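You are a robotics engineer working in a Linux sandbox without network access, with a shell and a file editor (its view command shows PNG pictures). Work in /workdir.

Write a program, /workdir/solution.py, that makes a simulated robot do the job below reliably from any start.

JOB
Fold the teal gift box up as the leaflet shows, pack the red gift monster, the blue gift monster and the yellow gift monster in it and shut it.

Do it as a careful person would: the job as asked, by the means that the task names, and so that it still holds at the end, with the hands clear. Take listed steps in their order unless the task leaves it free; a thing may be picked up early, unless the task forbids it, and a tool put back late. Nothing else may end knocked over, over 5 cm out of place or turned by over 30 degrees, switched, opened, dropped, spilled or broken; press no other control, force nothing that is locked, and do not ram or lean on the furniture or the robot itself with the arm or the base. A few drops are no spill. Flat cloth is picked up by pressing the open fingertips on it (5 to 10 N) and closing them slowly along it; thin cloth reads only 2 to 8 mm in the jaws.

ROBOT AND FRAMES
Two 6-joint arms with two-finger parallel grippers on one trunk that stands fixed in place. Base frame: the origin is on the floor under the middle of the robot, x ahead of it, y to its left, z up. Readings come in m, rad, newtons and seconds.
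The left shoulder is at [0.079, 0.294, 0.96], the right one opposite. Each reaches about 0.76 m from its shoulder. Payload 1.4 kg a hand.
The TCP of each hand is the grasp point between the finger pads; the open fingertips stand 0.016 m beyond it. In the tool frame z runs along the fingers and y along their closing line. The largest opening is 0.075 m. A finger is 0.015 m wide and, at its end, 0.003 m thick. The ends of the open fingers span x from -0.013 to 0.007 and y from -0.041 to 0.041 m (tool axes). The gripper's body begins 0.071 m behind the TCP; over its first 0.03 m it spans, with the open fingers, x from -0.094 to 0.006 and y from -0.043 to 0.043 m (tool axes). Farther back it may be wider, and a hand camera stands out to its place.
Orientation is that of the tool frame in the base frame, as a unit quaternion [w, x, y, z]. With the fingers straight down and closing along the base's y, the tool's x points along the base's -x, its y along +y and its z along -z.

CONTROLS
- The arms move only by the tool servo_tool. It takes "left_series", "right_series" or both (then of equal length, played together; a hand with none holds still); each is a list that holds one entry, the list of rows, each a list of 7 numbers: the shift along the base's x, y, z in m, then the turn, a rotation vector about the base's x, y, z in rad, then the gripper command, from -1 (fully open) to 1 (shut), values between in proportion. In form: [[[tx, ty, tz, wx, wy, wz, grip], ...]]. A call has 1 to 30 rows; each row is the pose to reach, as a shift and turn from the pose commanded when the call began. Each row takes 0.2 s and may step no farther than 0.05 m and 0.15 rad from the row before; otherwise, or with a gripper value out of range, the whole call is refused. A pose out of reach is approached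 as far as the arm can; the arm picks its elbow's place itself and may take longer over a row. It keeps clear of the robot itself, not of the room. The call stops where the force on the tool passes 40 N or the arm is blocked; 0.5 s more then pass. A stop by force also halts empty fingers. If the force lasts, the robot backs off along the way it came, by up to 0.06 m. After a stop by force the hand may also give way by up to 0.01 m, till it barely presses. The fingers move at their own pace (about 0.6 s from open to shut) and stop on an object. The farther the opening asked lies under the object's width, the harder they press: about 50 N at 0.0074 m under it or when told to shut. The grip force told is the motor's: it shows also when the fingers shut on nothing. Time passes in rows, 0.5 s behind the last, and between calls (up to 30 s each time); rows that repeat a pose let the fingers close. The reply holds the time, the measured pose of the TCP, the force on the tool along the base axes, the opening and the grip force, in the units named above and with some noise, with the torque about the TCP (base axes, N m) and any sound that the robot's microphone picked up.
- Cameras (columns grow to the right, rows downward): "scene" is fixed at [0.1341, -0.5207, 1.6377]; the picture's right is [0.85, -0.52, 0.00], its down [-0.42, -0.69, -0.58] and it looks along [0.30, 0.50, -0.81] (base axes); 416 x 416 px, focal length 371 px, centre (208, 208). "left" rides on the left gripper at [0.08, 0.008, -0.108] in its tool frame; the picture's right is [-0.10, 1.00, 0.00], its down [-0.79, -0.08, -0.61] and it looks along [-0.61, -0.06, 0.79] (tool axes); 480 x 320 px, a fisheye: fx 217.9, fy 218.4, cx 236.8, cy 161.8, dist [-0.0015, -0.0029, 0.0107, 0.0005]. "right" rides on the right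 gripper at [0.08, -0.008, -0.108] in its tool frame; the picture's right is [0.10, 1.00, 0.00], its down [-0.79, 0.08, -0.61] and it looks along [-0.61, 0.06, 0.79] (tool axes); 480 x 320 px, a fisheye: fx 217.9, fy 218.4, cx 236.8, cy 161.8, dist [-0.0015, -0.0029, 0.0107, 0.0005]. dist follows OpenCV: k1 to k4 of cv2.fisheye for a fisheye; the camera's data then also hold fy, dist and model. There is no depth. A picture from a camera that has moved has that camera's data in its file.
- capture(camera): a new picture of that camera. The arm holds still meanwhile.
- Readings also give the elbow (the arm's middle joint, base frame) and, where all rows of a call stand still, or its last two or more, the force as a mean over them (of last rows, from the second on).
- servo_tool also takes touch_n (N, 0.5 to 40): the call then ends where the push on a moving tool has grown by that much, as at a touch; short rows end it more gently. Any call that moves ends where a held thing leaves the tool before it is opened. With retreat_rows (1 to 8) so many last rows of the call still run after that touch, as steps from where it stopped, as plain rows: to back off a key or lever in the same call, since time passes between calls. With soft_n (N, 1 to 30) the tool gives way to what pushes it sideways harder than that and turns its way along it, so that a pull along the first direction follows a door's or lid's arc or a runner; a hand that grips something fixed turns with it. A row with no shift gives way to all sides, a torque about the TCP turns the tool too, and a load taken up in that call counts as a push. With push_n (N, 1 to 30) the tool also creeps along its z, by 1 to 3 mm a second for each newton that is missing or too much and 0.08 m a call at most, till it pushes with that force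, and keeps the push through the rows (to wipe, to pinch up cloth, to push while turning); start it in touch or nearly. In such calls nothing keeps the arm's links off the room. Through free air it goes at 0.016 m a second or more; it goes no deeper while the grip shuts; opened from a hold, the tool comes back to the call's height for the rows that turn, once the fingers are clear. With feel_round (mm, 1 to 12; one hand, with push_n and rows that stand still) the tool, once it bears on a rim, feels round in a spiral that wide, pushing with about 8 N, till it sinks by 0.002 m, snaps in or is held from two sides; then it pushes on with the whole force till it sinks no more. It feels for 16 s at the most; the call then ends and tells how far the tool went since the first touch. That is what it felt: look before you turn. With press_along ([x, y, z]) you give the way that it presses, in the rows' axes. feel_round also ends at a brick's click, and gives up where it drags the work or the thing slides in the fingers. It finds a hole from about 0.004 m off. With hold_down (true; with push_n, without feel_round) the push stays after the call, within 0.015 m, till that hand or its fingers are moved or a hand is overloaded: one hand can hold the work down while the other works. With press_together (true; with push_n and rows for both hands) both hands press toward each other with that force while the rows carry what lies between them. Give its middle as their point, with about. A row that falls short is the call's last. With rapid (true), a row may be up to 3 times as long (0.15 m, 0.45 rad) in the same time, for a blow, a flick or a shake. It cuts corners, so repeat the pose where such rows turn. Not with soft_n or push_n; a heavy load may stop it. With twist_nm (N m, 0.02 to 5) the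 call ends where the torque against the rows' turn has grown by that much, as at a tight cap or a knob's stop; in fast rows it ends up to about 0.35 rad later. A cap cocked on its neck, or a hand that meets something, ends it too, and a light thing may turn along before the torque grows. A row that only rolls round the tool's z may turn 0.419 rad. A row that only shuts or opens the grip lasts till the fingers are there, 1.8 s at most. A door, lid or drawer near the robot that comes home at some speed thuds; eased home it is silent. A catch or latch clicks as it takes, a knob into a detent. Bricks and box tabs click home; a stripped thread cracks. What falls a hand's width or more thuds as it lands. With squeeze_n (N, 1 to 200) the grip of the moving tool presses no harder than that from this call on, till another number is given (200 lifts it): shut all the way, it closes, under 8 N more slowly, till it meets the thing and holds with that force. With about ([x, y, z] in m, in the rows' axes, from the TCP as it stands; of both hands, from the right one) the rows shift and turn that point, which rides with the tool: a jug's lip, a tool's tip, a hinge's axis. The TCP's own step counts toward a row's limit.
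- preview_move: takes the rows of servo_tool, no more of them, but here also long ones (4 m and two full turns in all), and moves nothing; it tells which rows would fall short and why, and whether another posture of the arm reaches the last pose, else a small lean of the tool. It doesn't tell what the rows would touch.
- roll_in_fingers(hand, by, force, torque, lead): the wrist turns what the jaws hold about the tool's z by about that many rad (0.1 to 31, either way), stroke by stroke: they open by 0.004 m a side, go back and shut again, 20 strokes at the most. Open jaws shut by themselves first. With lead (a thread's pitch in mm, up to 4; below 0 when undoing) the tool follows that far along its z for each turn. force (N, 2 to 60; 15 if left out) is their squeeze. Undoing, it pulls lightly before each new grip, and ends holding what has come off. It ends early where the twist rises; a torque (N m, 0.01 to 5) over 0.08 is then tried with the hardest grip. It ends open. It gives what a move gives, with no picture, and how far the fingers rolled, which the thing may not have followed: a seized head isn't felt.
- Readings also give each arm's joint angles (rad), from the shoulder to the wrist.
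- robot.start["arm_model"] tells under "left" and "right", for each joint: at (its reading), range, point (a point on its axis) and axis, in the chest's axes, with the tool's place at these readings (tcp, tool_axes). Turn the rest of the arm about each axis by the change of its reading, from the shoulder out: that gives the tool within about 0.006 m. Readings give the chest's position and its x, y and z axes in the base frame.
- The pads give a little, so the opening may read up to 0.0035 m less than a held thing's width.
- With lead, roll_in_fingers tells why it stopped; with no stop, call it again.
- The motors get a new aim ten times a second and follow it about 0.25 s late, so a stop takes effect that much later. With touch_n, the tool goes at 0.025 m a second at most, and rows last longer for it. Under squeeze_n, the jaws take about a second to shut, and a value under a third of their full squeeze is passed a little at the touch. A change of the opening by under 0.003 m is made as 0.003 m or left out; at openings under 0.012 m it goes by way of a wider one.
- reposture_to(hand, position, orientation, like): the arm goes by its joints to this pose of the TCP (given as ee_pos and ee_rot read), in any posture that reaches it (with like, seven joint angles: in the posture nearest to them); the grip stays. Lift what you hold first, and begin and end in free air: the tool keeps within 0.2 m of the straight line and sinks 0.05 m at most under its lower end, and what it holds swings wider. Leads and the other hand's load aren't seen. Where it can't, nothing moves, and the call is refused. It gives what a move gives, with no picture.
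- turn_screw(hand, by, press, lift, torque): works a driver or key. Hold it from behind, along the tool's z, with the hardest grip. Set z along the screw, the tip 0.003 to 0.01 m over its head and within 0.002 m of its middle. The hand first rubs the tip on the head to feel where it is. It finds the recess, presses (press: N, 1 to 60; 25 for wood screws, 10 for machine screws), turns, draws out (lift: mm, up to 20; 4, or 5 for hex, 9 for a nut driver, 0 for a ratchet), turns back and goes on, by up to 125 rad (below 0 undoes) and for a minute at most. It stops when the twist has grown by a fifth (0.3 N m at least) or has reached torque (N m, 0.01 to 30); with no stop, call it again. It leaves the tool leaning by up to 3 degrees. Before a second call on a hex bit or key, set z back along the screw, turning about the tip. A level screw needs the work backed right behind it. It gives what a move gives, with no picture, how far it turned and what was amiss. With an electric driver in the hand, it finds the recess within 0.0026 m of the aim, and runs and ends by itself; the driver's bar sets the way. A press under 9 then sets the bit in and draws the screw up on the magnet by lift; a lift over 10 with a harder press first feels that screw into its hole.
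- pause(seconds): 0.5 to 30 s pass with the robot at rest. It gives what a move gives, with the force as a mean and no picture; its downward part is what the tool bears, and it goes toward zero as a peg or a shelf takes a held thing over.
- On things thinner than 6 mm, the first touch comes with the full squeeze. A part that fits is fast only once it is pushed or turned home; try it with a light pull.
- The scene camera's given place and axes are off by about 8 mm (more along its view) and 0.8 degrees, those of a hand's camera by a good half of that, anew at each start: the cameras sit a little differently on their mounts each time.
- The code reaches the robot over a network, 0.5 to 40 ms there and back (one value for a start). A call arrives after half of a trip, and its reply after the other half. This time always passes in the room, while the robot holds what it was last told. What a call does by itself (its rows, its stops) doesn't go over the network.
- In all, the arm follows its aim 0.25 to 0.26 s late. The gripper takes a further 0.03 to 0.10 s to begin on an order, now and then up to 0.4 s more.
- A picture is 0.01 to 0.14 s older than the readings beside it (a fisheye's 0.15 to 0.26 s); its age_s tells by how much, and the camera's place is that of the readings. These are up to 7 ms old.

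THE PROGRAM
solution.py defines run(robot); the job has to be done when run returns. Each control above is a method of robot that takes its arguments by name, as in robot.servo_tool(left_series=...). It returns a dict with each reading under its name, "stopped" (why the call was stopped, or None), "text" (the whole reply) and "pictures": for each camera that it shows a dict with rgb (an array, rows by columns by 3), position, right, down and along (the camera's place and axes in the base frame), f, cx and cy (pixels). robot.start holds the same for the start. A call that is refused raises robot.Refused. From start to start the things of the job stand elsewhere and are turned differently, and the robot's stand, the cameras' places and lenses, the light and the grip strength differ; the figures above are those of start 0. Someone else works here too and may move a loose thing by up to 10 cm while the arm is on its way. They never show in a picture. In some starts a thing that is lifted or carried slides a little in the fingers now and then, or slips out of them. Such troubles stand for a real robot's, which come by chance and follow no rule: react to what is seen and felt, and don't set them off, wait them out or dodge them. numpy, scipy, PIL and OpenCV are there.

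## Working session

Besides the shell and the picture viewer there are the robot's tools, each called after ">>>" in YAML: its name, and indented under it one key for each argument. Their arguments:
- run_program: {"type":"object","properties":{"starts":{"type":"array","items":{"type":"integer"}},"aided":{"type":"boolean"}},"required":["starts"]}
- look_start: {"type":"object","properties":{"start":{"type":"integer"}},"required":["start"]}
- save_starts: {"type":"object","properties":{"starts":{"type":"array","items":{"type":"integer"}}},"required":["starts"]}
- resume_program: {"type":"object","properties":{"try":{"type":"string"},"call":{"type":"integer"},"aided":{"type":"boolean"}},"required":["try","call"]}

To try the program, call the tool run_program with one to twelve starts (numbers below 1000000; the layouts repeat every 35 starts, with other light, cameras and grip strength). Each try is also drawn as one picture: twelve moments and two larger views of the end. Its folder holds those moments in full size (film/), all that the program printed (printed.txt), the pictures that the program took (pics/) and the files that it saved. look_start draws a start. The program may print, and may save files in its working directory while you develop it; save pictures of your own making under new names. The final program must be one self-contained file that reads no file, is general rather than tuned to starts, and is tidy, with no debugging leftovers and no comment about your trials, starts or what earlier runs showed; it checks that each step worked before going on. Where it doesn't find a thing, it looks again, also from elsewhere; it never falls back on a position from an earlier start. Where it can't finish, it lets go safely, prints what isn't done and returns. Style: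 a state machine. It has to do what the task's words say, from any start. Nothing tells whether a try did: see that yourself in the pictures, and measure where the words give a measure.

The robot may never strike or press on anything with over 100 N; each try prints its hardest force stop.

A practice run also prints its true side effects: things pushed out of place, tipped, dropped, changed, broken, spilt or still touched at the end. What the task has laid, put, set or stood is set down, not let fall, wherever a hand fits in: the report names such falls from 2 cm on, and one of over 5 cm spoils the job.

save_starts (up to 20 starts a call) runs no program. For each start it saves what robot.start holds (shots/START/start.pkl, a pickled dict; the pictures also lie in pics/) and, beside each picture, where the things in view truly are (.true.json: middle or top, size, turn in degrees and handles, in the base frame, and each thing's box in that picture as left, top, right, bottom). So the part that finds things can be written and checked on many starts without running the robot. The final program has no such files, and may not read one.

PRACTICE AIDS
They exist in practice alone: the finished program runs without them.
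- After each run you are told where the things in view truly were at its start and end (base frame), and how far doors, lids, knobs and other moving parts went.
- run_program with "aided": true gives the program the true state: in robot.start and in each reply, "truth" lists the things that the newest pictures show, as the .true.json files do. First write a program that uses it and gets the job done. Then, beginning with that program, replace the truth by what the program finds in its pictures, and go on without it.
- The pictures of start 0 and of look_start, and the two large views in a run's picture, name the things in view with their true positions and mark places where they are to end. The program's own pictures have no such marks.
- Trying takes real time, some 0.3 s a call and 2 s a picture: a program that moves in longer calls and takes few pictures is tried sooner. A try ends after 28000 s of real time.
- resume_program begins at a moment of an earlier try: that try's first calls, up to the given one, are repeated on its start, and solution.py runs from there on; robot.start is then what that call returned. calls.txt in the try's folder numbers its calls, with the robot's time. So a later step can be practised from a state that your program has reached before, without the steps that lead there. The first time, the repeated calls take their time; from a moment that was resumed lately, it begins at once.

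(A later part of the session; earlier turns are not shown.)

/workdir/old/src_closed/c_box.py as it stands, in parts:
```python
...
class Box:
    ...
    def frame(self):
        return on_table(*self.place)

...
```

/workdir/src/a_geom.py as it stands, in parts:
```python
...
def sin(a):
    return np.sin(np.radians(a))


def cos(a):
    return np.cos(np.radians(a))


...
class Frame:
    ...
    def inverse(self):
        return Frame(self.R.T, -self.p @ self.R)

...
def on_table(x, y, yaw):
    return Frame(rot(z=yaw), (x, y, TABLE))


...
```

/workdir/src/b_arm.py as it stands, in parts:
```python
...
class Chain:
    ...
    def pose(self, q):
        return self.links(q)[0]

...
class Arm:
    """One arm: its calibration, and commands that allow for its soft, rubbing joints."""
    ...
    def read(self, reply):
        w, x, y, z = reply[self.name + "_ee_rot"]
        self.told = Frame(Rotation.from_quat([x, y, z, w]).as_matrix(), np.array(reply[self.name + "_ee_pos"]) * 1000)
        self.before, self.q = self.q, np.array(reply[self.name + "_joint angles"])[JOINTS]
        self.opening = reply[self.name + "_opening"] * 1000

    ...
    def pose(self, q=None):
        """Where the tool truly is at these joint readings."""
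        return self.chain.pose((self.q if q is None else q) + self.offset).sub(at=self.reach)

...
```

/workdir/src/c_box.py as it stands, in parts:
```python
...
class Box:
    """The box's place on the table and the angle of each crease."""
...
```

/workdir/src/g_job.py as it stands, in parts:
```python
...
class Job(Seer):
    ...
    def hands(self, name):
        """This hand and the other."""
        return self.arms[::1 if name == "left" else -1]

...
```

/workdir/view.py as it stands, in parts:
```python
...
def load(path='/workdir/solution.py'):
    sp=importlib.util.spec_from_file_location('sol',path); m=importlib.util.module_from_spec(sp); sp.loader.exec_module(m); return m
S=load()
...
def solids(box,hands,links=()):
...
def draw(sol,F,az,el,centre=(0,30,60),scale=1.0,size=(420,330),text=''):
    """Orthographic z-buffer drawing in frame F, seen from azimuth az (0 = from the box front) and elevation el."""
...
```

```bash
cd /workdir; cat s.sh; ./s.sh 079; for d in runs/079*; do echo $d; grep -B1 ODD $d/out.txt | grep -v heard | grep -v '^--' | cut -c1-200 | grep ODD; done
```

```text
#!/bin/sh
# summary of a run: the chain of states, with halts
for d in /workdir/runs/$1*; do echo "#### $(basename $d)"; grep -E "^==|HALT|ODD|Error" $d/out.txt | awk '/^== END/{print "\n" $0;next} /^==/{sub(/^== /,""); sub(/ after call /,"@"); sub(/ t=.*/,""); gsub(/ left/,"L"); gsub(/ right/,"R"); gsub(/ front/,"f"); gsub(/ back/,"b"); printf "%s ",$0; next} {sub(/^ +/,""); printf "[%s] ", substr($0,1,90)}' | cut -c1-${2:-900}; done
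#### 079_start18
survey@0 push@19 push@28 study@37 [ODD 38 stopped in row 8 (right hand): the force on the tool passed its limit at 40 N (the ] raise_sides@53 [HALT 65 the left hand is empty] raise_sides@71 [HALT 83 the left hand is empty] raise_sides@89 
== END ('raise_sides',) after call 89 t=134.0 real=232 cpu=22 box [403 187 742] -73 t0 
#### 079_start22
survey@0 push@19 push@28 push@37 study@46 raise_sides@61 press_sideL@84 press_sideR@99 fold_earLf@112 fold_earLf@124 fold_earLb@137 fold_earRf@149 fold_earRb@161 tip_forward@177 front_wall@185 front_wall@206 front_wall@227 
== END ('front_wall',) after call 227 t=357.9 real=715 cpu=27 box [419 149 741] -83 t0 FW=50 WT=42 IW=35 LS=84 LFE=85 LBE=90 RS=85 RFE=93 RBE=94
#### 079_start26
survey@0 push@19 push@28 [ODD 30 {'left hand out of reach, approached as far as the arm can': 'row 9 (row 9: the arm] [HALT 30 the move was cut short (left hand out of reach, approached as far as the arm can)] push@36 push@45 push@54 push@63 push@72 push@81 push@90 push@99 
== END ('push',) after call 99 t=195.0 real=300 cpu=47 box [314 230 742] -25 t0 
#### 079_start29
survey@0 push@19 push@28 push@37 study@46 raise_sides@64 press_sideL@87 press_sideR@102 fold_earLf@115 fold_earLf@131 fold_earLb@143 fold_earRf@155 fold_earRb@167 tip_forward@182 front_wall@190 front_wall@211 [ODD 224 stopped in row 4 (left hand): the held thing left the tool; the commanded pose is ] [ODD 231 {'right hand out of reach, approached as far as the arm can': 'row 1 (row 1: the a] [HALT 231 the move was cut short (right hand out of reach, approached as far as the arm can] 
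== END ('inspect',) after call 231 t=360.2 real=686 cpu=26 box [442 144 742] -90 t0 FW=51 WT=33 IW=39 LS=86 LFE=90 LBE=90 RS=87 RFE=90 RBE=92
#### 079_start4
survey@0 push@19 push@28 push@37 push@46 push@55 study@64 raise_sides@79 press_sideL@102 press_sideR@115 fold_earLf@128 [ODD 135 stopped in row 6 (left hand): the held thing left the tool; the commanded pose is ] fold_earLb@141 drag@153 fold_earLb@163 drag@175 fold_earLb@184 
== END ('fold_ear', 'left', 'back') after call 184 t=290.8 real=533 cpu=33 box [404 138 742] -82 t0 LS=85 LFE=4 LBE=-28 RS=83 RFE=-32 RBE=-34
#### 079_start7
survey@0 push@19 push@28 study@37 raise_sides@55 press_sideL@78 press_sideR@92 fold_earLf@105 fold_earLb@117 fold_earRf@129 fold_earRb@141 drag@155 tip_forward@164 front_wall@172 seat@193 [ODD 198 {'heard': 'click, click'}] drag@202 raise_wingL@211 press_wingL@223 raise_wingR@238 press_wingR@250 [ODD 256 stopped in row 6 (right hand): the arm was blocked (hand on something outside); th] [HALT 256 the move was cut short (stopped in row 6 (right hand): the arm was blocked (hand ] [ODD 259 {'left hand out of reach, approached as far as the arm can': "row 1 (row 1: the ar] 
runs/079_start18
   ODD 38 stopped in row 8 (right hand): the force on the tool passed its limit at 40 N (the readings are from after the stop); the commanded pose is now the me
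runs/079_start22
runs/079_start26
   ODD 30 {'left hand out of reach, approached as far as the arm can': 'row 9 (row 9: the arm would meet the other arm; short by 0.021 m and 0.07 rad)'}
runs/079_start29
   ODD 224 stopped in row 4 (left hand): the held thing left the tool; the commanded pose is now the measured one
   ODD 231 {'right hand out of reach, approached as far as the arm can': 'row 1 (row 1: the arm would meet the other arm; short by 0.004 m and 0.017 rad)'}
runs/079_start4
   ODD 135 stopped in row 6 (left hand): the held thing left the tool; the commanded pose is now the measured one
runs/079_start7
   ODD 256 stopped in row 6 (right hand): the arm was blocked (hand on something outside); the commanded pose is now the measured one
   ODD 259 {'left hand out of reach, approached as far as the arm can': "row 1 (row 1: the arm can't take that pose from this posture; short by 0.013 m and 0.0 r
```

```bash
cd /workdir; cat ed.py; for s in 7 22 29; do echo "#### $s"; awk '/^== front_wall/{n++} n==1' runs/079_start$s/out.txt | head -24 | cut -c1-230 | sed -e 's/LS=.*//' -e 's/R tip.*|/|/'; done
```

```text
def sub(f,a,b,n=1):
    f='/workdir/src/'+f+'.py'; s=open(f).read(); assert s.count(a)>=1,(f,a); assert n!=1 or s.count(a)==1,(f,a,s.count(a)); open(f,'w').write(s.replace(a,b))
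def cut(f,a,b,new):
    """Replace from the start of a up to (not including) b."""
    f='/workdir/src/'+f+'.py'; s=open(f).read(); assert s.count(a)==1,(a,s.count(a)); i=s.index(a); j=s.index(b,i+1) if b else len(s); open(f,'w').write(s[:i]+new+s[j:])
#### 7
== front_wall after call 172 t=263.2
175 READY [-12.2  -1.7  -0.3] 90126 2492 LS:92/87 LFE:96/91 LBE:96/92 RS:87/82 RFE:96/92 | 
176 ready: L tip(-13 -143 18) err(-3 -3 -2) F(0 0 0) g75.1 | box [488 124 741] -83 t0 FW=19 
177 first: L tip(-8 -42 84) err(2 1 1) F(-0 3 -1) g45.5 | box [488 124 741] -83 t0 FW=91 WT=8 IW=6 
178 second: L tip(-15 -172 52) err(-5 -4 -0) F(1 1 -1) g0.0 | box [489 124 741] -83 t0 FW=39 
179 upright: L tip(-7 -85 90) err(3 3 -2) F(-0 2 1) g39.7 | box [489 124 741] -83 t0 FW=91 WT=9 IW=7 
180 up: L tip(-8 -73 68) err(2 2 -2) F(-1 2 -2) g74.8 | box [489 124 741] -83 t0 FW=91 WT=56 IW=14 
181 level: L tip(-7 -74 45) err(2 -2 -1) F(-1 -0 -6) g75.1 | box [489 124 741] -83 t0 FW=91 WT=61 IW=49 
182 over: L tip(-10 -86 21) err(0 -4 -8) F(-1 -3 -1) g65.5 | box [489 124 741] -83 t0 FW=88 WT=86 IW=68 
183 down: L tip(-10 -65 15) err(0 3 -2) F(-0 -1 -2) g22.0 | box [488 124 741] -83 t0 FW=89 WT=87 IW=75 
184 pinched 12 3: L tip(-9 -68 14) err(1 2 0) F(0 0 -4) g14.5 | box [488 124 741] -83 t0 FW=90 WT=71 IW=100 
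185 pinched 4 6: L tip(-9 -71 13) err(1 -0 -1) F(0 0 -7) g8.7 | box [489 124 741] -83 t0 FW=90 WT=72 IW=108 
186 pinched 7.5 10: L tip(-10 -71 13) err(0 -1 -1) F(0 0 -11) g8.7 | box [489 124 741] -83 t0 FW=90 WT=72 IW=108 
187 pinched 11 10: L tip(-11 -72 4) err(-1 -2 -10) F(-1 -1 -5) g11.0 | box [489 124 741] -83 t0 FW=90 WT=75 IW=105 
188 pinched 15 5: L tip(-11 -73 5) err(-1 -3 -9) F(-1 -1 -1) g13.9 | box [489 124 741] -83 t0 FW=90 WT=75 IW=105 
193 LOOK [-10.5  -0.6  -0.1] 80836 153 WT:79/75 LS:93/88 LFE:96/90 LBE:96/91 RFE:96/90 RBE:97/92 | box [489 124 741] -83 t0 FW=90 WT=75 IW=104 
== seat after call 193 t=303.5
195 READY [-12.1  -0.3  -0.2] 30025 30 WT:79/75 LS:93/88 LFE:96/90 LBE:96/91 RFE:96/90 RBE:97/92 | 
197 press 5: L tip(-23 -76 52) err(-3 -6 -2) F(0 1 -4) g0.0 | box [489 124 741] -83 t0 FW=90 WT=79 IW=100 
   ODD 198 {'heard': 'click, click'}
198 press 10: L tip(-24 -76 51) err(-3 -6 -3) F(0 0 -8) g0.0 | box [489 124 741] -83 t0 FW=90 WT=80 IW=98 
202 LOOK [-11.4  -0.4  -0.2] 80584 171 LS:94/89 LFE:96/90 LBE:97/91 RS:94/89 RFE:96/90 RBE:98/92 | box [489 124 741] -83 t0 FW=90 WT=80 IW=98 
== drag after call 202 t=312.9
205 READY [-13.6  -0.4  -0.2] 36328 43 LS:94/89 LFE:96/90 LBE:97/91 RS:93/89 RFE:96/90 RBE:98/92 | 
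#### 22
== front_wall after call 185 t=279.4
188 READY [13.  -1.5  0.3] 93969 1652  | 
189 ready: L tip(-13 -144 20) err(-3 -4 -3) F(-0 0 3) g75.0 | box [416 145 741] -84 t0 FW=17 
190 first: L tip(-8 -45 83) err(2 -2 1) F(-0 4 -1) g45.6 | box [416 145 741] -84 t0 FW=91 WT=4 IW=3 
191 second: L tip(-15 -173 49) err(-4 -5 -3) F(0 0 2) g0.0 | box [416 146 741] -84 t0 FW=40 
192 upright: L tip(-8 -85 90) err(2 3 -2) F(-0 2 1) g39.4 | box [416 146 741] -84 t0 FW=91 WT=8 IW=6 
193 up: L tip(-8 -71 68) err(2 3 -2) F(-0 2 -2) g74.7 | box [418 147 741] -84 t0 FW=91 WT=60 IW=13 
194 level: L tip(-9 -73 41) err(1 -2 -5) F(-1 -1 -2) g75.0 | box [418 147 741] -84 t0 FW=91 WT=98 IW=16 
195 over: L tip(-10 -80 24) err(0 1 -5) F(-1 -3 -1) g65.1 | box [418 147 741] -84 t0 FW=91 WT=99 IW=49 
196 down: L tip(-7 -60 18) err(3 8 0) F(0 -1 -2) g23.6 | box [418 147 741] -84 t0 FW=90 WT=97 IW=60 
197 pinched 12 3: L tip(-7 -62 18) err(3 8 4) F(0 -1 -4) g20.1 | box [418 147 741] -84 t0 FW=89 WT=89 IW=73 
198 pinched 4 6: L tip(-8 -63 17) err(2 7 3) F(0 -1 -7) g19.8 | box [418 147 741] -84 t0 FW=89 WT=88 IW=75 
199 pinched 7.5 10: L tip(-8 -63 17) err(2 7 3) F(0 -1 -11) g19.2 | box [418 147 741] -84 t0 FW=89 WT=86 IW=77 
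200 pinched 11 10: L tip(-8 -63 17) err(2 7 3) F(0 -1 -11) g18.9 | box [418 147 741] -84 t0 FW=89 WT=85 IW=79 
201 pinched 15 5: L tip(-8 -62 17) err(2 8 3) F(0 -1 -6) g18.6 | box [418 147 741] -84 t0 FW=89 WT=84 IW=81 
206 LOOK [13.8 -1.4 -0.1] 91472 3 WT:59/54 IW:38/44 LFE:94/90 LBE:94/90 RFE:96/89 | box [418 146 741] -84 t0 FW=51 WT=54 IW=44 
#### 29
== front_wall after call 190 t=281.1
193 READY [ 1.9 -2.7 -0.1] 93918 1582  | 
194 ready: L tip(-12 -143 21) err(-2 -3 -1) F(0 0 1) g74.9 | box [436 139 741] -90 t0 FW=20 
195 first: L tip(-9 -43 83) err(1 -0 0) F(-0 3 0) g45.2 | box [436 139 741] -90 t0 FW=91 WT=6 IW=5 
196 second: L tip(-14 -173 52) err(-4 -4 0) F(1 1 -1) g0.0 | box [436 139 741] -90 t0 FW=40 
197 upright: L tip(-10 -83 91) err(0 5 -1) F(-0 2 1) g39.5 | box [436 139 741] -90 t0 FW=91 WT=9 IW=7 
198 up: L tip(-10 -71 68) err(-0 4 -2) F(-0 1 -2) g74.9 | box [437 140 741] -90 t0 FW=91 WT=60 IW=13 
199 level: L tip(-10 -71 43) err(-0 -0 -2) F(-0 -1 -4) g74.9 | box [437 140 741] -90 t0 FW=91 WT=94 IW=15 
200 over: L tip(-10 -82 25) err(-0 -0 -5) F(-1 -3 -1) g65.7 | box [437 140 741] -90 t0 FW=88 WT=97 IW=52 
201 down: L tip(-8 -61 18) err(2 7 0) F(-0 -1 -1) g22.4 | box [437 140 741] -90 t0 FW=89 WT=96 IW=63 
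202 pinched 12 3: L tip(-8 -62 17) err(2 8 3) F(0 -0 -5) g19.8 | box [437 140 741] -90 t0 FW=89 WT=88 IW=74 
203 pinched 4 6: L tip(-8 -63 18) err(2 8 4) F(0 -0 -8) g19.0 | box [437 140 741] -90 t0 FW=89 WT=86 IW=78 
204 pinched 7.5 10: L tip(-9 -67 17) err(1 3 3) F(0 0 -11) g9.5 | box [438 140 741] -90 t0 FW=90 WT=70 IW=109 
205 pinched 11 10: L tip(-11 -67 6) err(-1 3 -8) F(-0 -1 -4) g11.0 | box [438 140 741] -90 t0 FW=90 WT=70 IW=109 
206 pinched 15 5: L tip(-11 -69 7) err(-1 2 -7) F(-0 -1 1) g14.1 | box [438 140 741] -90 t0 FW=90 WT=70 IW=109 
211 LOOK [ 2.4 -2.8 -0.2] 89718 17 WT:3/51 IW:110/63 LS:95/90 LFE:94/90 RFE:95/88 | box [437 140 741] -90 t0 FW=51 WT=51 IW=63 
```

```bash
cd /workdir; cat > tmp/fw.py <<'E'
import sys,pickle,numpy as np,glob
for spec in sys.argv[1:]:
    run,a,b=spec.split(':'); log=pickle.load(open(glob.glob(f'/workdir/runs/{run}/log.pkl')[0],'rb'))
    for e in log:
        if int(a)<=e['n']<=int(b) and e['call']!='capture':
            t=e['truth']; f,w,i=[t[n]['now'] for n in ('front wall','wall top','inner wall')]
            A=np.radians([f,f+w,f+w+i]); L=np.array([49.5,6.5,49]); r=e['r']
            print(e['n'],f,w,i,'tab y %.1f z %.1f'%(-74-L@np.cos(A),1.5+L@np.sin(A)),'open',r['left_opening'],'ff',r['left_finger_force'],r['left_wrist_force'],r.get('heard',''))
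    print()
E
python3 tmp/fw.py 079_start7:182:199 079_start22:195:202 079_start29:200:207
```

```text
182 88.2 86.0 68.3 tab y -46.5 z 8.2 open 0.0655 ff 1.2 [2.5, -0.4, 5.0] 
183 88.6 86.8 75.4 tab y -52.6 z 5.2 open 0.022 ff 1.6 [-2.0, 1.4, 2.6] 
184 90.5 71.3 99.9 tab y -60.3 z 4.5 open 0.0145 ff 18.1 [0.0, -1.4, 12.4] 
185 89.9 72.3 107.9 tab y -68.0 z 4.0 open 0.0087 ff 31.0 [0.9, 0.2, 13.1] 
186 89.9 72.3 107.9 tab y -68.0 z 4.0 open 0.0087 ff 30.8 [2.6, -0.2, 16.5] 
187 89.8 75.3 105.0 tab y -68.0 z 3.7 open 0.011 ff 0.6 [2.2, -2.2, 10.7] 
188 89.8 75.3 104.9 tab y -67.9 z 3.7 open 0.0139 ff 0.7 [0.2, -0.7, 8.9] 
189 89.6 75.0 103.9 tab y -66.8 z 3.7 open 0.04 ff 0.0 [-0.1, -0.5, -0.7] 
190 89.6 75.0 103.9 tab y -66.8 z 3.7 open 0.04 ff 0.0 [-1.1, -1.0, -1.4] 
191 89.6 75.0 103.9 tab y -66.8 z 3.7 open 0.0751 ff 0.0 [-0.7, -0.4, -1.3] 
194 89.6 75.0 103.9 tab y -66.8 z 3.7 open 0.0 ff 36.9 [-2.9, 1.5, -0.5] 
196 89.6 75.0 103.9 tab y -66.8 z 3.7 open 0.0 ff 37.2 [1.4, 0.4, 1.1] 
197 89.6 79.1 99.9 tab y -66.8 z 3.3 open 0.0 ff 37.8 [0.1, 1.2, 8.2] 
198 89.5 80.5 98.5 tab y -66.7 z 3.1 open 0.0 ff 37.8 [0.7, 1.2, 14.8] click, click
199 89.5 80.5 98.5 tab y -66.7 z 3.1 open 0.0 ff 37.6 [0.5, 0.4, -0.7] 

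195 90.6 98.6 49.4 tab y -41.5 z 8.1 open 0.0651 ff 1.0 [2.0, 0.5, 5.5] 
196 89.8 97.3 60.1 tab y -48.7 z 5.0 open 0.0236 ff 10.3 [-3.6, 1.0, 6.6] 
197 89.0 89.4 72.6 tab y -52.4 z 4.8 open 0.0201 ff 45.6 [-1.9, -0.8, 14.3] 
198 89.1 87.8 74.9 tab y -53.0 z 4.8 open 0.0198 ff 43.2 [-3.2, -0.7, 16.9] 
199 89.1 86.1 77.3 tab y -53.6 z 4.8 open 0.0192 ff 40.8 [-2.8, 0.0, 20.2] 
200 89.2 84.8 79.3 tab y -54.1 z 4.7 open 0.0189 ff 38.5 [-3.1, 0.5, 22.2] 
201 89.2 83.9 80.6 tab y -54.5 z 4.7 open 0.0186 ff 30.6 [-3.2, -1.1, 17.0] 
202 51.3 54.1 43.9 tab y -61.1 z 71.4 open 0.0397 ff 0.0 [-1.4, -0.4, -1.2] 

200 88.5 97.2 51.5 tab y -42.3 z 9.1 open 0.0657 ff 1.1 [1.8, 0.0, 6.0] 
201 88.8 96.2 63.1 tab y -50.3 z 5.0 open 0.0224 ff 4.8 [-2.7, 0.9, 6.3] 
202 89.2 88.1 74.3 tab y -52.7 z 4.8 open 0.0198 ff 43.7 [-3.2, 1.5, 14.0] 
203 89.2 85.7 77.8 tab y -53.6 z 4.8 open 0.019 ff 41.2 [-2.6, 0.5, 17.9] 
204 89.9 69.5 109.1 tab y -66.7 z 4.3 open 0.0095 ff 19.6 [-0.6, -1.2, 20.5] 
205 89.8 69.6 108.8 tab y -66.5 z 4.3 open 0.011 ff 0.1 [1.7, -1.3, 9.6] 
206 89.8 69.5 108.8 tab y -66.5 z 4.3 open 0.0141 ff 0.3 [0.3, 0.0, 8.0] 
207 89.8 69.6 108.7 tab y -66.5 z 4.3 open 0.0403 ff 0.1 [-0.9, -0.4, -1.5] 
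```

```bash
cd /workdir; for s in 4 22 29 7; do echo "#### $s"; awk '/^== fold_ear left front/{n++} /^== fold_ear left back/{n=9} n==1' runs/079_start$s/out.txt | head -14 | cut -c1-230 | sed -e 's/ RS=.*//' -e 's/R tip.*|/|/' -e 's/box \[.*t0//'; done
```

```text
#### 4
== fold_ear left front after call 128 t=208.8
131 READY [ 4.1 -7.6 -1.3] 83899 483 LS:86/82 | 
132 beside: L tip(-162 -122 26) err(-1 -5 1) F(0 -0 -3) g29.7 |  LS=82 LFE=-36 LBE=-37
133 begun: L tip(-88 -112 28) err(5 5 2) F(-0 1 -2) g55.8 |  LS=85 LFE=5 LBE=-37
134 swept: L tip(-89 -57 30) err(2 13 4) F(-0 -0 -2) g39.9 |  LS=85 LFE=5 LBE=-37
   ODD 135 stopped in row 6 (left hand): the held thing left the tool; the commanded pose is now the measured one
136 pinched: L tip(-93 -57 24) err(-3 -1 -0) F(1 -0 -0) g2.1 |  LS=81 LFE=4 LBE=-37
141 LOOK [ 6.  -6.7 -1.1] 110895 26 LFE:92/4 |  LS=85 LFE=4 LBE=-37
   ear left front ear 0.34 58
#### 22
== fold_ear left front after call 112 t=170.2
115 READY [12.4 -1.8 -0.1] 85378 342  | 
116 beside: L tip(-160 -122 23) err(-1 -5 -2) F(-0 0 2) g29.8 |  LS=89 LFE=-42 LBE=-42
117 begun: L tip(-85 -125 26) err(9 -6 1) F(-2 3 4) g56.1 |  LS=88 LFE=42 LBE=-42
118 swept: L tip(-86 -57 28) err(5 13 2) F(-1 -0 2) g40.0 |  LS=88 LFE=5 LBE=-42
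119 pinched: L tip(-97 -57 24) err(-6 -1 -0) F(1 -0 1) g2.5 |  LS=82 LFE=5 LBE=-42
124 LOOK [13.2 -1.5 -0.4] 129332 0 RS:88/84 |  LS=91 LFE=5 LBE=-42
   ear left front ear 0.4 62
#### 29
== fold_ear left front after call 115 t=168.7
118 READY [ 1.4 -2.4  0.1] 85896 477 RS:91/86 | 
119 beside: L tip(-164 -119 24) err(-0 -2 -1) F(-0 0 1) g30.0 |  LS=87 LFE=-41 LBE=-41
120 begun: L tip(-87 -124 27) err(7 -5 1) F(-1 2 2) g56.2 |  LS=86 LFE=44 LBE=-41
121 swept: L tip(-77 -79 35) err(14 -8 8) F(-2 4 -4) g39.9 |  LS=83 LFE=83 LBE=-41
122 insisted: L tip(-77 -78 35) err(14 -7 9) F(-2 4 -5) g39.9 |  LS=83 LFE=83 LBE=-41
123 insisted: L tip(-77 -79 34) err(14 -8 8) F(-2 5 -5) g39.9 |  LS=83 LFE=83 LBE=-41
124 insisted: L tip(-77 -78 35) err(13 -7 9) F(-2 6 -6) g39.9 |  LS=83 LFE=83 LBE=-41
125 insisted: L tip(-78 -77 35) err(13 -6 9) F(-2 6 -6) g39.5 |  LS=82 LFE=84 LBE=-41
126 pinched: L tip(-87 -78 31) err(4 -21 7) F(0 3 -7) g1.1 |  LS=92 LFE=89 LBE=-41
131 LOOK [ 1.8 -3.4 -0.6] 126303 73 LS:89/85 RS:88/82 |  LS=85 LFE=49 LBE=-41
   ear left front ear 1.0 46
#### 7
== fold_ear left front after call 105 t=155.1
108 READY [-14.8  -1.3  -0.2] 88300 685 LS:91/86 | 
109 beside: L tip(-158 -121 25) err(-0 -4 -0) F(-0 0 0) g29.9 |  LS=86 LFE=-36 LBE=-36
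110 begun: L tip(-91 -133 23) err(2 -15 -1) F(-0 3 -0) g55.7 |  LS=89 LFE=32 LBE=-36
111 swept: L tip(-83 -59 31) err(8 10 4) F(-2 1 -1) g40.3 |  LS=86 LFE=121 LBE=-36
112 pinched: L tip(-96 -55 31) err(-5 1 7) F(2 1 -4) g5.2 |  LS=82 LFE=172 LBE=-36
117 LOOK [-13.2  -1.    0.5] 123505 399 LS:91/87 RS:86/82 |  LS=87 LFE=92 LBE=-36
   ear left front ear 1.97 96
```

```bash
cd /workdir; grep -E "^(11[89]|12[0-6]) " runs/079_start29/out.txt | cut -c1-170; cat view.py | head -40; python3 -c "
import pickle
log=pickle.load(open('runs/079_start29/log.pkl','rb'))
print([(e['n'],e['call'],list(e['pics'] or [])) for e in log if 116<e['n']<128])"; ls runs/079_start29
```

```text
118 READY [ 1.4 -2.4  0.1] 85896 477 RS:91/86 | 
119 beside: L tip(-164 -119 24) err(-0 -2 -1) F(-0 0 1) g30.0 | box [416 135 741] -86 t0 LS=87 LFE=-41 LBE=-41 RS=85 RFE=-37 RBE=-37
120 begun: L tip(-87 -124 27) err(7 -5 1) F(-1 2 2) g56.2 | box [416 135 741] -86 t0 LS=86 LFE=44 LBE=-41 RS=84 RFE=-37 RBE=-37
121 swept: L tip(-77 -79 35) err(14 -8 8) F(-2 4 -4) g39.9 | box [421 138 741] -89 t0 LS=83 LFE=83 LBE=-41 RS=82 RFE=-36 RBE=-37
122 insisted: L tip(-77 -78 35) err(14 -7 9) F(-2 4 -5) g39.9 | box [421 138 741] -89 t0 LS=83 LFE=83 LBE=-41 RS=82 RFE=-36 RBE=-37
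123 insisted: L tip(-77 -79 34) err(14 -8 8) F(-2 5 -5) g39.9 | box [421 138 741] -89 t0 LS=83 LFE=83 LBE=-41 RS=82 RFE=-36 RBE=-37
124 insisted: L tip(-77 -78 35) err(13 -7 9) F(-2 6 -6) g39.9 | box [421 138 741] -89 t0 LS=83 LFE=83 LBE=-41 RS=82 RFE=-37 RBE=-37
125 insisted: L tip(-78 -77 35) err(13 -6 9) F(-2 6 -6) g39.5 | box [421 138 741] -89 t0 LS=82 LFE=84 LBE=-41 RS=82 RFE=-37 RBE=-36
126 pinched: L tip(-87 -78 31) err(4 -21 7) F(0 3 -7) g1.1 | box [421 139 741] -89 t0 LS=92 LFE=89 LBE=-41 RS=82 RFE=-37 RBE=-36
"""Kinematic dry run and drawing."""
import sys,pickle,importlib.util,os,numpy as np,cv2
from scipy.spatial import ConvexHull
def load(path='/workdir/solution.py'):
    sp=importlib.util.spec_from_file_location('sol',path); m=importlib.util.module_from_spec(sp); sp.loader.exec_module(m); return m
S=load()
def boxpts(x,y,z): return np.array([(a,b,c) for a in x for b in y for c in z],float)
def hand_parts(gap):
    P=[]
    for s in (1,-1):
        g=gap/2
        P.append(np.array([(x,s*(g+y),16) for x in (-6,7) for y in (0,2.5)]+[(x,s*(g+y),-20) for x in (-42,7) for y in (0,11)],float))
        P.append(np.array([(x,s*(g+y),-20) for x in (-42,7) for y in (0,11)]+[(7,s*(g+y),-62) for y in (0,22)]+[(-94,s*(g+y),-60) for y in (0,10)]+[(x,s*(g+y),-71) for x in (-94,7) for y in (0,14)],float))
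    P.append(boxpts((-94,6),(-45,45),(-71,-90))); P.append(boxpts((-75,-13),(-31,31),(-90,-190)))
    P.append(boxpts((70,96),(-18,18),(-102,-128))); P.append(boxpts((-10,75),(-6,6),(-117,-129)))
    return P
def solids(box,hands,links=()):
    out=[]
    if box is not None:
        for n,(par,piv,o,poly) in S.PANELS.items():
            F=box.panel(n); p=np.array(poly,float)
            out.append((F(np.r_[np.c_[p,0*p[:,0]],np.c_[p,0*p[:,0]+3]]),(40,170,170),n))
    for (F,gap),col in zip(hands,((200,90,90),(90,90,210))):
        for p in hand_parts(gap): out.append((F(p),col,'hand'))
    for pts in links:
        for a,b in zip(pts,pts[1:]):
            c=boxpts((-22,22),(-22,22),(-22,22)); out.append((np.r_[a+c,b+c],(210,210,210),'link'))
    return out
def draw(sol,F,az,el,centre=(0,30,60),scale=1.0,size=(420,330),text=''):
    """Orthographic z-buffer drawing in frame F, seen from azimuth az (0 = from the box front) and elevation el."""
    V=S.rot(z=az)@S.rot(x=-el); right,fwd,up=V.T
    W,H=size; im=np.full((H,W,3),250,np.uint8); zb=np.full((H,W),1e9); ids=np.zeros((H,W),int); k=0
    sol=[(F(boxpts((-400,400),(-400,400),(-10,-0.2))),(235,215,180),'t')]+sol
    for pts,col,_ in sol:
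        p=F.local(pts)-centre; q=np.c_[W/2+scale*p@right,H/2-scale*p@up,p@fwd*scale]
        h=ConvexHull(q)
        for tri,eq in zip(h.simplices,h.equations):
            if eq[2]>-1e-3: continue
            m=np.zeros((H,W),np.uint8); cv2.fillConvexPoly(m,np.round(q[tri,:2]*16).astype(np.int32),1,shift=4)
            yy,xx=np.nonzero(m); z=np.clip(-(eq[0]*xx+eq[1]*yy+eq[3])/eq[2],q[tri,2].min(),q[tri,2].max()); ok=z<zb[yy,xx]; yy,xx=yy[ok],xx[ok]
[(117, 'capture', ['left']), (118, 'capture', ['right']), (119, 'servo_tool', []), (120, 'servo_tool', []), (121, 'servo_tool', []), (122, 'servo_tool', []), (123, 'servo_tool', []), (124, 'servo_tool', []), (125, 'servo_tool', []), (126, 'servo_tool', []), (127, 'servo_tool', [])]
calls.txt
ck_102_151.50.pkl
ck_112_166.80.pkl
ck_115_168.70.pkl
ck_128_187.90.pkl
ck_131_190.10.pkl
ck_140_205.00.pkl
ck_143_207.20.pkl
ck_152_222.10.pkl
ck_155_224.10.pkl
ck_164_239.50.pkl
ck_167_241.50.pkl
ck_179_259.30.pkl
ck_182_261.30.pkl
ck_187_277.40.pkl
ck_190_281.10.pkl
ck_208_317.50.pkl
ck_211_321.30.pkl
ck_230_359.40.pkl
ck_61_92.30.pkl
ck_64_96.40.pkl
ck_84_131.50.pkl
ck_87_133.20.pkl
ck_99_149.50.pkl
film
film.png
log.pkl
looks.pkl
out.txt
pics
printed.txt
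solution.py
```

```bash
cd /workdir; sed -n 40,60p view.py; cat > tmp/at.py <<'E'
"""at.py run:n,n,.. cx cy cz scale az:el ... : hands and true box (in the tracker's gauge)"""
import sys,pickle,glob,numpy as np,cv2
sys.path.insert(0,'/workdir'); from view import *
start=pickle.load(open('/workdir/shots/0/start.pkl','rb'))
rows=[]; c=tuple(map(float,sys.argv[2:5])); sc=float(sys.argv[5]); views=[tuple(map(float,v.split(':'))) for v in sys.argv[6:]]
def tb(t): return S.Box(t['']['centre'][0]*1000,t['']['centre'][1]*1000,t['']['yaw'],{n:t[n]['now'] for n in S.CREASES if n in t})
for spec in sys.argv[1].split('+'):
    run,ns=spec.split(':'); d=glob.glob(f'/workdir/runs/{run}')[0]; log={e['n']:e for e in pickle.load(open(d+'/log.pkl','rb'))}; looks=pickle.load(open(d+'/looks.pkl','rb'))
    for n in map(int,ns.split(',')):
        e=log[n]; lk=[l for l in looks if l['n']<=n][-1]
        G=S.on_table(*lk['box'][0])@tb(log[lk['n']]['truth']).frame.inverse(); T=tb(e['truth']); F=G@T.frame
        box=S.Box(*F.p[:2],np.degrees(np.arctan2(F.R[1,0],F.R[0,0])),T.angles); hands=[]
        for name in 'left','right':
            a=S.Arm(name,start); a.read(e['r']); a.offset=e['arms'][name]['offset']; hands.append((a.pose(),a.opening))
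        sol=solids(box,hands)
        rows.append(np.hstack([draw(sol,box.frame,az,el,c,sc,(300,230),f'{run[-7:]} {n}') for az,el in views]))
k=max(1,4//len(views)); rows+=[rows[0]*0]*(-len(rows)%k)
cv2.imwrite('/workdir/tmp/a.png',np.vstack([np.hstack(rows[i:i+k]) for i in range(0,len(rows),k)])[...,::-1])
E
ls shots | head -3; python3 tmp/at.py 079_start29:120,121+079_start22:117+079_start7:110 -80 -90 35 2.0 90:0 0:0 0:-89.9 40:15 && echo ok
```

```text
            yy,xx=np.nonzero(m); z=np.clip(-(eq[0]*xx+eq[1]*yy+eq[3])/eq[2],q[tri,2].min(),q[tri,2].max()); ok=z<zb[yy,xx]; yy,xx=yy[ok],xx[ok]
            zb[yy,xx]=z[ok]; im[yy,xx]=np.array(col)*(0.72+0.28*(eq[:3]@[-0.4,-0.6,-0.7])); ids[yy,xx]=k
        k+=1
    e=(ids!=np.roll(ids,1,0))|(ids!=np.roll(ids,1,1)); im[e]=im[e]*0.55
    cv2.putText(im,text,(3,13),0,0.42,(0,0,0),1); return im
def sheet(ims,n,path='/workdir/tmp/a.png'):
    while len(ims)%n: ims.append(ims[0]*0+255)
    cv2.imwrite(path,np.vstack([np.hstack(ims[i:i+n]) for i in range(0,len(ims),n)])[...,::-1])
def start(s): return pickle.load(open(f'/workdir/shots/{s%35}/start.pkl','rb'))
def logbox(l):
    t=l['truth']['']; return S.Box(t['centre'][0]*1000,t['centre'][1]*1000,t['yaw'],{n:l['truth'][n]['now'] for n in S.CREASES if n in l['truth']})
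def show(run,calls,views=((0,15),(90,10),(0,89)),per=1,**kw):
    log=pickle.load(open(f'/workdir/runs/{run}/log.pkl','rb')); st=start(13); arms=[S.Arm(n,st) for n in ('left','right')]; ims=[]
    for l in log:
        if l['n'] not in calls: continue
        for a in arms: a.read(l['r']); a.offset=l['arms'][a.name]['offset']; a.reach=l['arms'][a.name]['reach']
        b=logbox(l); sol=solids(b,[(a.pose(),a.opening) for a in arms])
        ims+=[draw(sol,b.frame,*v,text=f"{l['n']} {l['tag']}",**kw) for v in views]
    sheet(ims,len(views)*per)
0
1
10
ok
```

View /workdir/tmp/a.png

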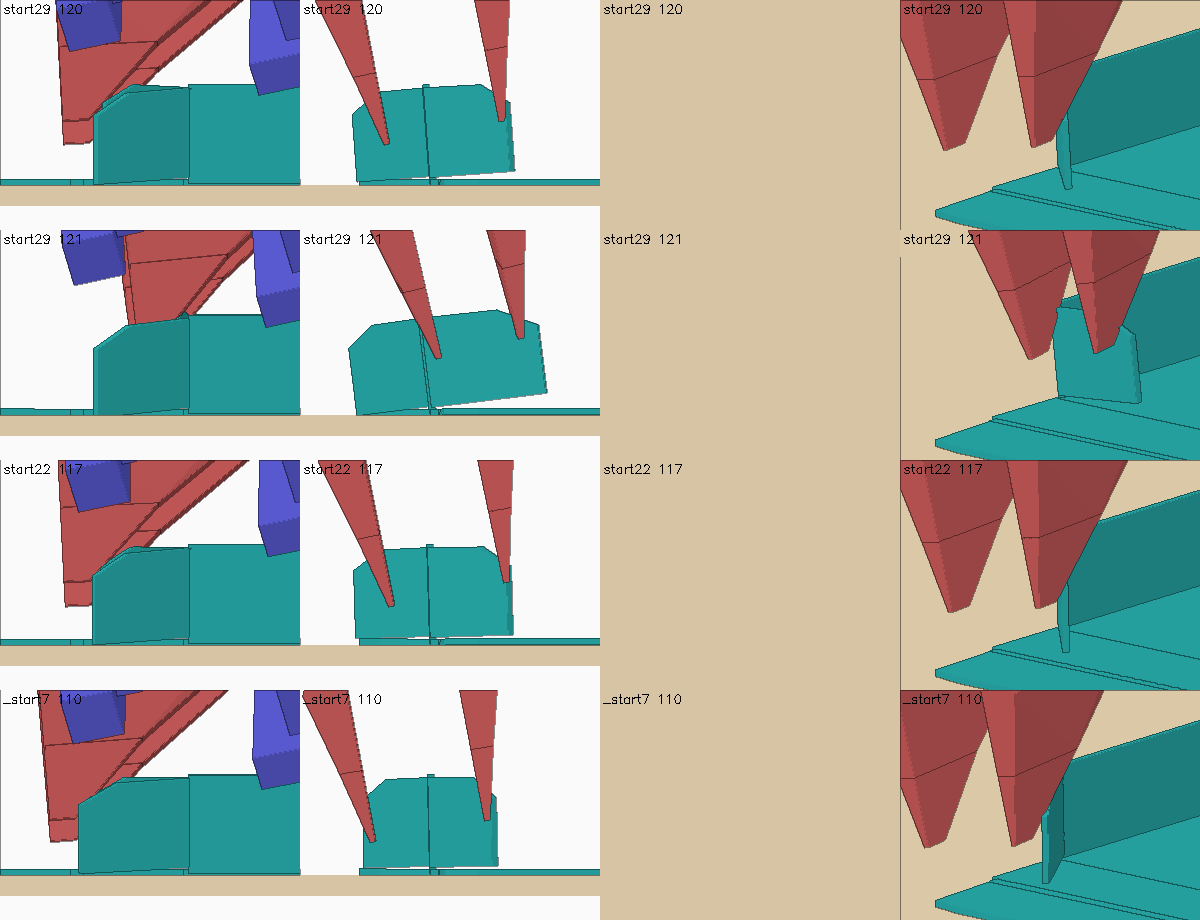

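```bash
cd /workdir; grep -hE "pinched: [LR]" runs/07[89]*/out.txt | sed -e 's/LS=.*LFE/LFE/' -e 's/RS=[0-9]*//' | cut -c1-150; grep -hE "(begun|swept): R" runs/079*/out.txt | cut -c1-170 | sed -e 's/LS=.*RS/RS/'; grep -A8 "== press_wing right" runs/079_start7/out.txt | cut -c1-200; grep table runs/079*/out.txt | cut -c1-160
```

```text
103 pinched: L tip(-94 -58 32) err(-4 -2 8) F(2 1 -7) g4.9 | box [410 148 741] -79 t0 LFE=172 LBE=-38  RFE=-36 RBE=-36
115 pinched: L tip(-96 45 22) err(-2 2 -6) F(-0 -1 3) g7.3 | box [412 152 741] -79 t0 LFE=94 LBE=172  RFE=-35 RBE=-36
102 pinched: L tip(-96 -58 32) err(-5 -1 8) F(3 1 -7) g5.3 | box [426 134 741] -86 t0 LFE=172 LBE=-36  RFE=-36 RBE=-36
114 pinched: L tip(-95 45 21) err(-1 2 -8) F(-0 -1 3) g6.6 | box [427 136 741] -86 t0 LFE=94 LBE=172  RFE=-36 RBE=-36
126 pinched: R tip(96 -58 32) err(4 -1 8) F(-2 1 -3) g5.3 | box [428 135 741] -86 t0 LFE=94 LBE=92  RFE=172 RBE=-36
138 pinched: R tip(100 56 30) err(1 6 -3) F(1 -3 3) g5.9 | box [428 133 741] -86 t0 LFE=94 LBE=92  RFE=93 RBE=172
136 pinched: L tip(-88 -74 32) err(2 -17 8) F(1 3 -8) g8.1 | box [422 145 741] -79 t0 LFE=134 LBE=-37  RFE=-14 RBE=-14
148 pinched: L tip(-95 44 23) err(-1 1 -6) F(-0 -0 2) g6.6 | box [423 147 741] -79 t0 LFE=70 LBE=172  RFE=-14 RBE=-14
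119 pinched: L tip(-97 -57 24) err(-6 -1 -0) F(1 -0 1) g2.5 | box [405 147 741] -81 t0 LFE=5 LBE=-42  RFE=-35 RBE=-35 RLW=2?
132 pinched: L tip(-98 -57 33) err(-7 -0 9) F(3 1 -8) g5.0 | box [408 152 741] -83 t0 LFE=172 LBE=-42  RFE=-35 RBE=-35 RLW=2?
144 pinched: L tip(-96 43 23) err(-2 -0 -6) F(-0 -0 4) g7.1 | box [409 155 741] -83 t0 LFE=94 LBE=172  RFE=-35 RBE=-35 RLW=2?
156 pinched: R tip(92 -60 33) err(1 -4 9) F(-1 1 -2) g5.0 | box [410 153 741] -83 t0 LFE=94 LBE=91  RFE=172 RBE=-34 RLW=2?
172 pinched: R tip(102 53 31) err(2 3 -3) F(0 -1 1) g5.9 | box [412 150 741] -83 t0 LFE=94 LBE=91  RFE=93 RBE=172
126 pinched: L tip(-87 -78 31) err(4 -21 7) F(0 3 -7) g1.1 | box [421 139 741] -89 t0 LFE=89 LBE=-41  RFE=-37 RBE=-36
138 pinched: L tip(-95 -59 26) err(-4 -2 2) F(2 1 -1) g5.3 | box [425 142 741] -89 t0 LFE=172 LBE=-40  RFE=-37 RBE=-36
150 pinched: L tip(-96 45 21) err(-2 2 -7) F(-0 -1 3) g6.8 | box [428 146 741] -89 t0 LFE=94 LBE=172  RFE=-37 RBE=-36
162 pinched: R tip(95 -60 33) err(3 -3 9) F(-2 1 -2) g5.3 | box [428 145 741] -89 t0 LFE=94 LBE=92  RFE=172 RBE=-36
177 pinched: R tip(100 51 29) err(1 1 -5) F(2 -2 4) g6.5 | box [429 142 741] -90 t0 LFE=93 LBE=91  RFE=94 RBE=172
136 pinched: L tip(-93 -57 24) err(-3 -1 -0) F(1 -0 -0) g2.1 | box [407 139 742] -84 t0 LFE=4 LBE=-37  RFE=-34 RBE=-34
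148 pinched: L tip(-92 39 27) err(2 -4 -1) F(-1 0 2) g2.7 | box [395 100 742] -92 t0 LFE=4 LBE=-28  RFE=-34 RBE=-34
170 pinched: L tip(-92 39 27) err(2 -4 -2) F(-1 0 2) g1.5 | box [407 101 742] -91 t0 LFE=4 LBE=-28  RFE=-32 RBE=-34
112 pinched: L tip(-96 -55 31) err(-5 1 7) F(2 1 -4) g5.2 | box [443 139 741] -90 t0 LFE=172 LBE=-36  RFE=-20 RBE=-20
124 pinched: L tip(-95 44 23) err(-1 1 -5) F(-0 -1 2) g7.0 | box [444 141 741] -90 t0 LFE=92 LBE=172  RFE=-20 RBE=-20
136 pinched: R tip(96 -59 31) err(4 -2 7) F(-2 1 -1) g5.2 | box [445 140 741] -90 t0 LFE=92 LBE=92  RFE=172 RBE=-20
150 pinched: R tip(100 52 32) err(1 2 -1) F(1 -2 2) g6.4 | box [445 139 741] -90 t0 LFE=92 LBE=92  RFE=93 RBE=172
154 begun: R tip(85 -116 28) err(-7 1 4) F(-0 2 -2) g55.8 | box [410 153 741] -83 t0 RS=86 RFE=47 RBE=-35 RLW=2?
155 swept: R tip(78 -61 32) err(-12 9 6) F(2 1 0) g40.0 | box [410 153 741] -83 t0 RS=86 RFE=126 RBE=-35 RLW=2?
166 begun: R tip(77 109 29) err(-7 -2 3) F(-1 1 -3) g55.8 | box [412 151 741] -83 t0 RS=89 RFE=93 RBE=58
167 swept: R tip(79 65 35) err(-3 1 4) F(-1 1 -4) g39.4 | box [412 151 741] -83 t0 RS=92 RFE=93 RBE=128
160 begun: R tip(84 -115 27) err(-8 2 3) F(-0 1 -3) g55.9 | box [428 145 741] -89 t0 RS=90 RFE=50 RBE=-36
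161 swept: R tip(79 -61 31) err(-11 9 5) F(2 1 -0) g40.3 | box [428 145 741] -89 t0 RS=90 RFE=127 RBE=-36
172 begun: R tip(79 109 31) err(-5 -1 4) F(-1 -0 -2) g55.9 | box [429 143 741] -89 t0 RS=88 RFE=94 RBE=58
173 swept: R tip(80 63 35) err(-3 -1 4) F(-1 0 -4) g40.3 | box [429 143 741] -89 t0 RS=90 RFE=94 RBE=132
134 begun: R tip(85 -119 26) err(-7 -2 3) F(0 2 -1) g55.7 | box [445 140 741] -90 t0 RS=90 RFE=43 RBE=-20
135 swept: R tip(78 -61 31) err(-12 8 6) F(2 1 0) g39.7 | box [445 140 741] -90 t0 RS=90 RFE=124 RBE=-20
146 begun: R tip(76 107 32) err(-8 -3 6) F(-1 -0 -2) g56.5 | box [446 139 741] -90 t0 RS=87 RFE=93 RBE=60
147 swept: R tip(80 63 35) err(-2 -1 4) F(-2 1 -4) g39.7 | box [445 139 741] -90 t0 RS=90 RFE=93 RBE=132
== press_wing right after call 250 t=402.3
253 READY [-12.   -1.2  -0.4] 30280 125 LS:96/91 LBE:97/91 LLW:100/94 RS:97/92 RBE:99/91 | 
254 ready: R tip(105 197 28) err(0 -4 -8) F(0 0 1) g29.9 | box [385 147 742] -89 t0 FW=90? WT=80? IW=99 LS=91 LFE=90? LBE=91 LLW=94 RS=92 RFE=90? RBE=91 RLW=44
255 135: R tip(46 204 23) err(-4 2 -11) F(-2 -2 -5) g29.9 | box [385 147 741] -89 t0 FW=90? WT=80 IW=99 LS=91 LFE=90? LBE=91 LLW=94 RS=92 RFE=90? RBE=91 RLW=167
   ODD 256 stopped in row 6 (right hand): the arm was blocked (hand on something outside); the commanded pose is now the measured one
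   HALT 256 the move was cut short (stopped in row 6 (right hand): the arm was blocked (hand on something outside); the commanded pose is now the measured one)
   ODD 259 {'left hand out of reach, approached as far as the arm can': "row 1 (row 1: the arm can't take that pose from this posture; short by 0.013 m and 0.0 r
aceback (most recent call last):
  File "solution.py", line 1835, in run
runs/079_start18/out.txt:table {'tray': array([500., -70.,  36.]), 'edge': np.int64(190), 'wall': np.int64(865), 'leaflet': np.int64(770)}
runs/079_start22/out.txt:table {'tray': array([ 360., -170.,  -36.]), 'edge': np.int64(200), 'wall': np.int64(710), 'leaflet': np.int64(765)}
runs/079_start26/out.txt:table {'tray': array([ 280., -210.,  -63.]), 'edge': np.int64(100), 'wall': np.int64(745), 'leaflet': np.int64(675)}
runs/079_start29/out.txt:table {'tray': array([ 495., -215.,   81.]), 'edge': np.int64(240), 'wall': np.int64(705), 'leaflet': np.int64(800)}
runs/079_start4/out.txt:table {'tray': array([ 410., -190.,  -36.]), 'edge': np.int64(195), 'wall': np.int64(765), 'leaflet': np.int64(750)}
runs/079_start7/out.txt:table {'tray': array([ 495., -185.,   87.]), 'edge': np.int64(325), 'wall': np.int64(765), 'leaflet': np.int64(880)}
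```

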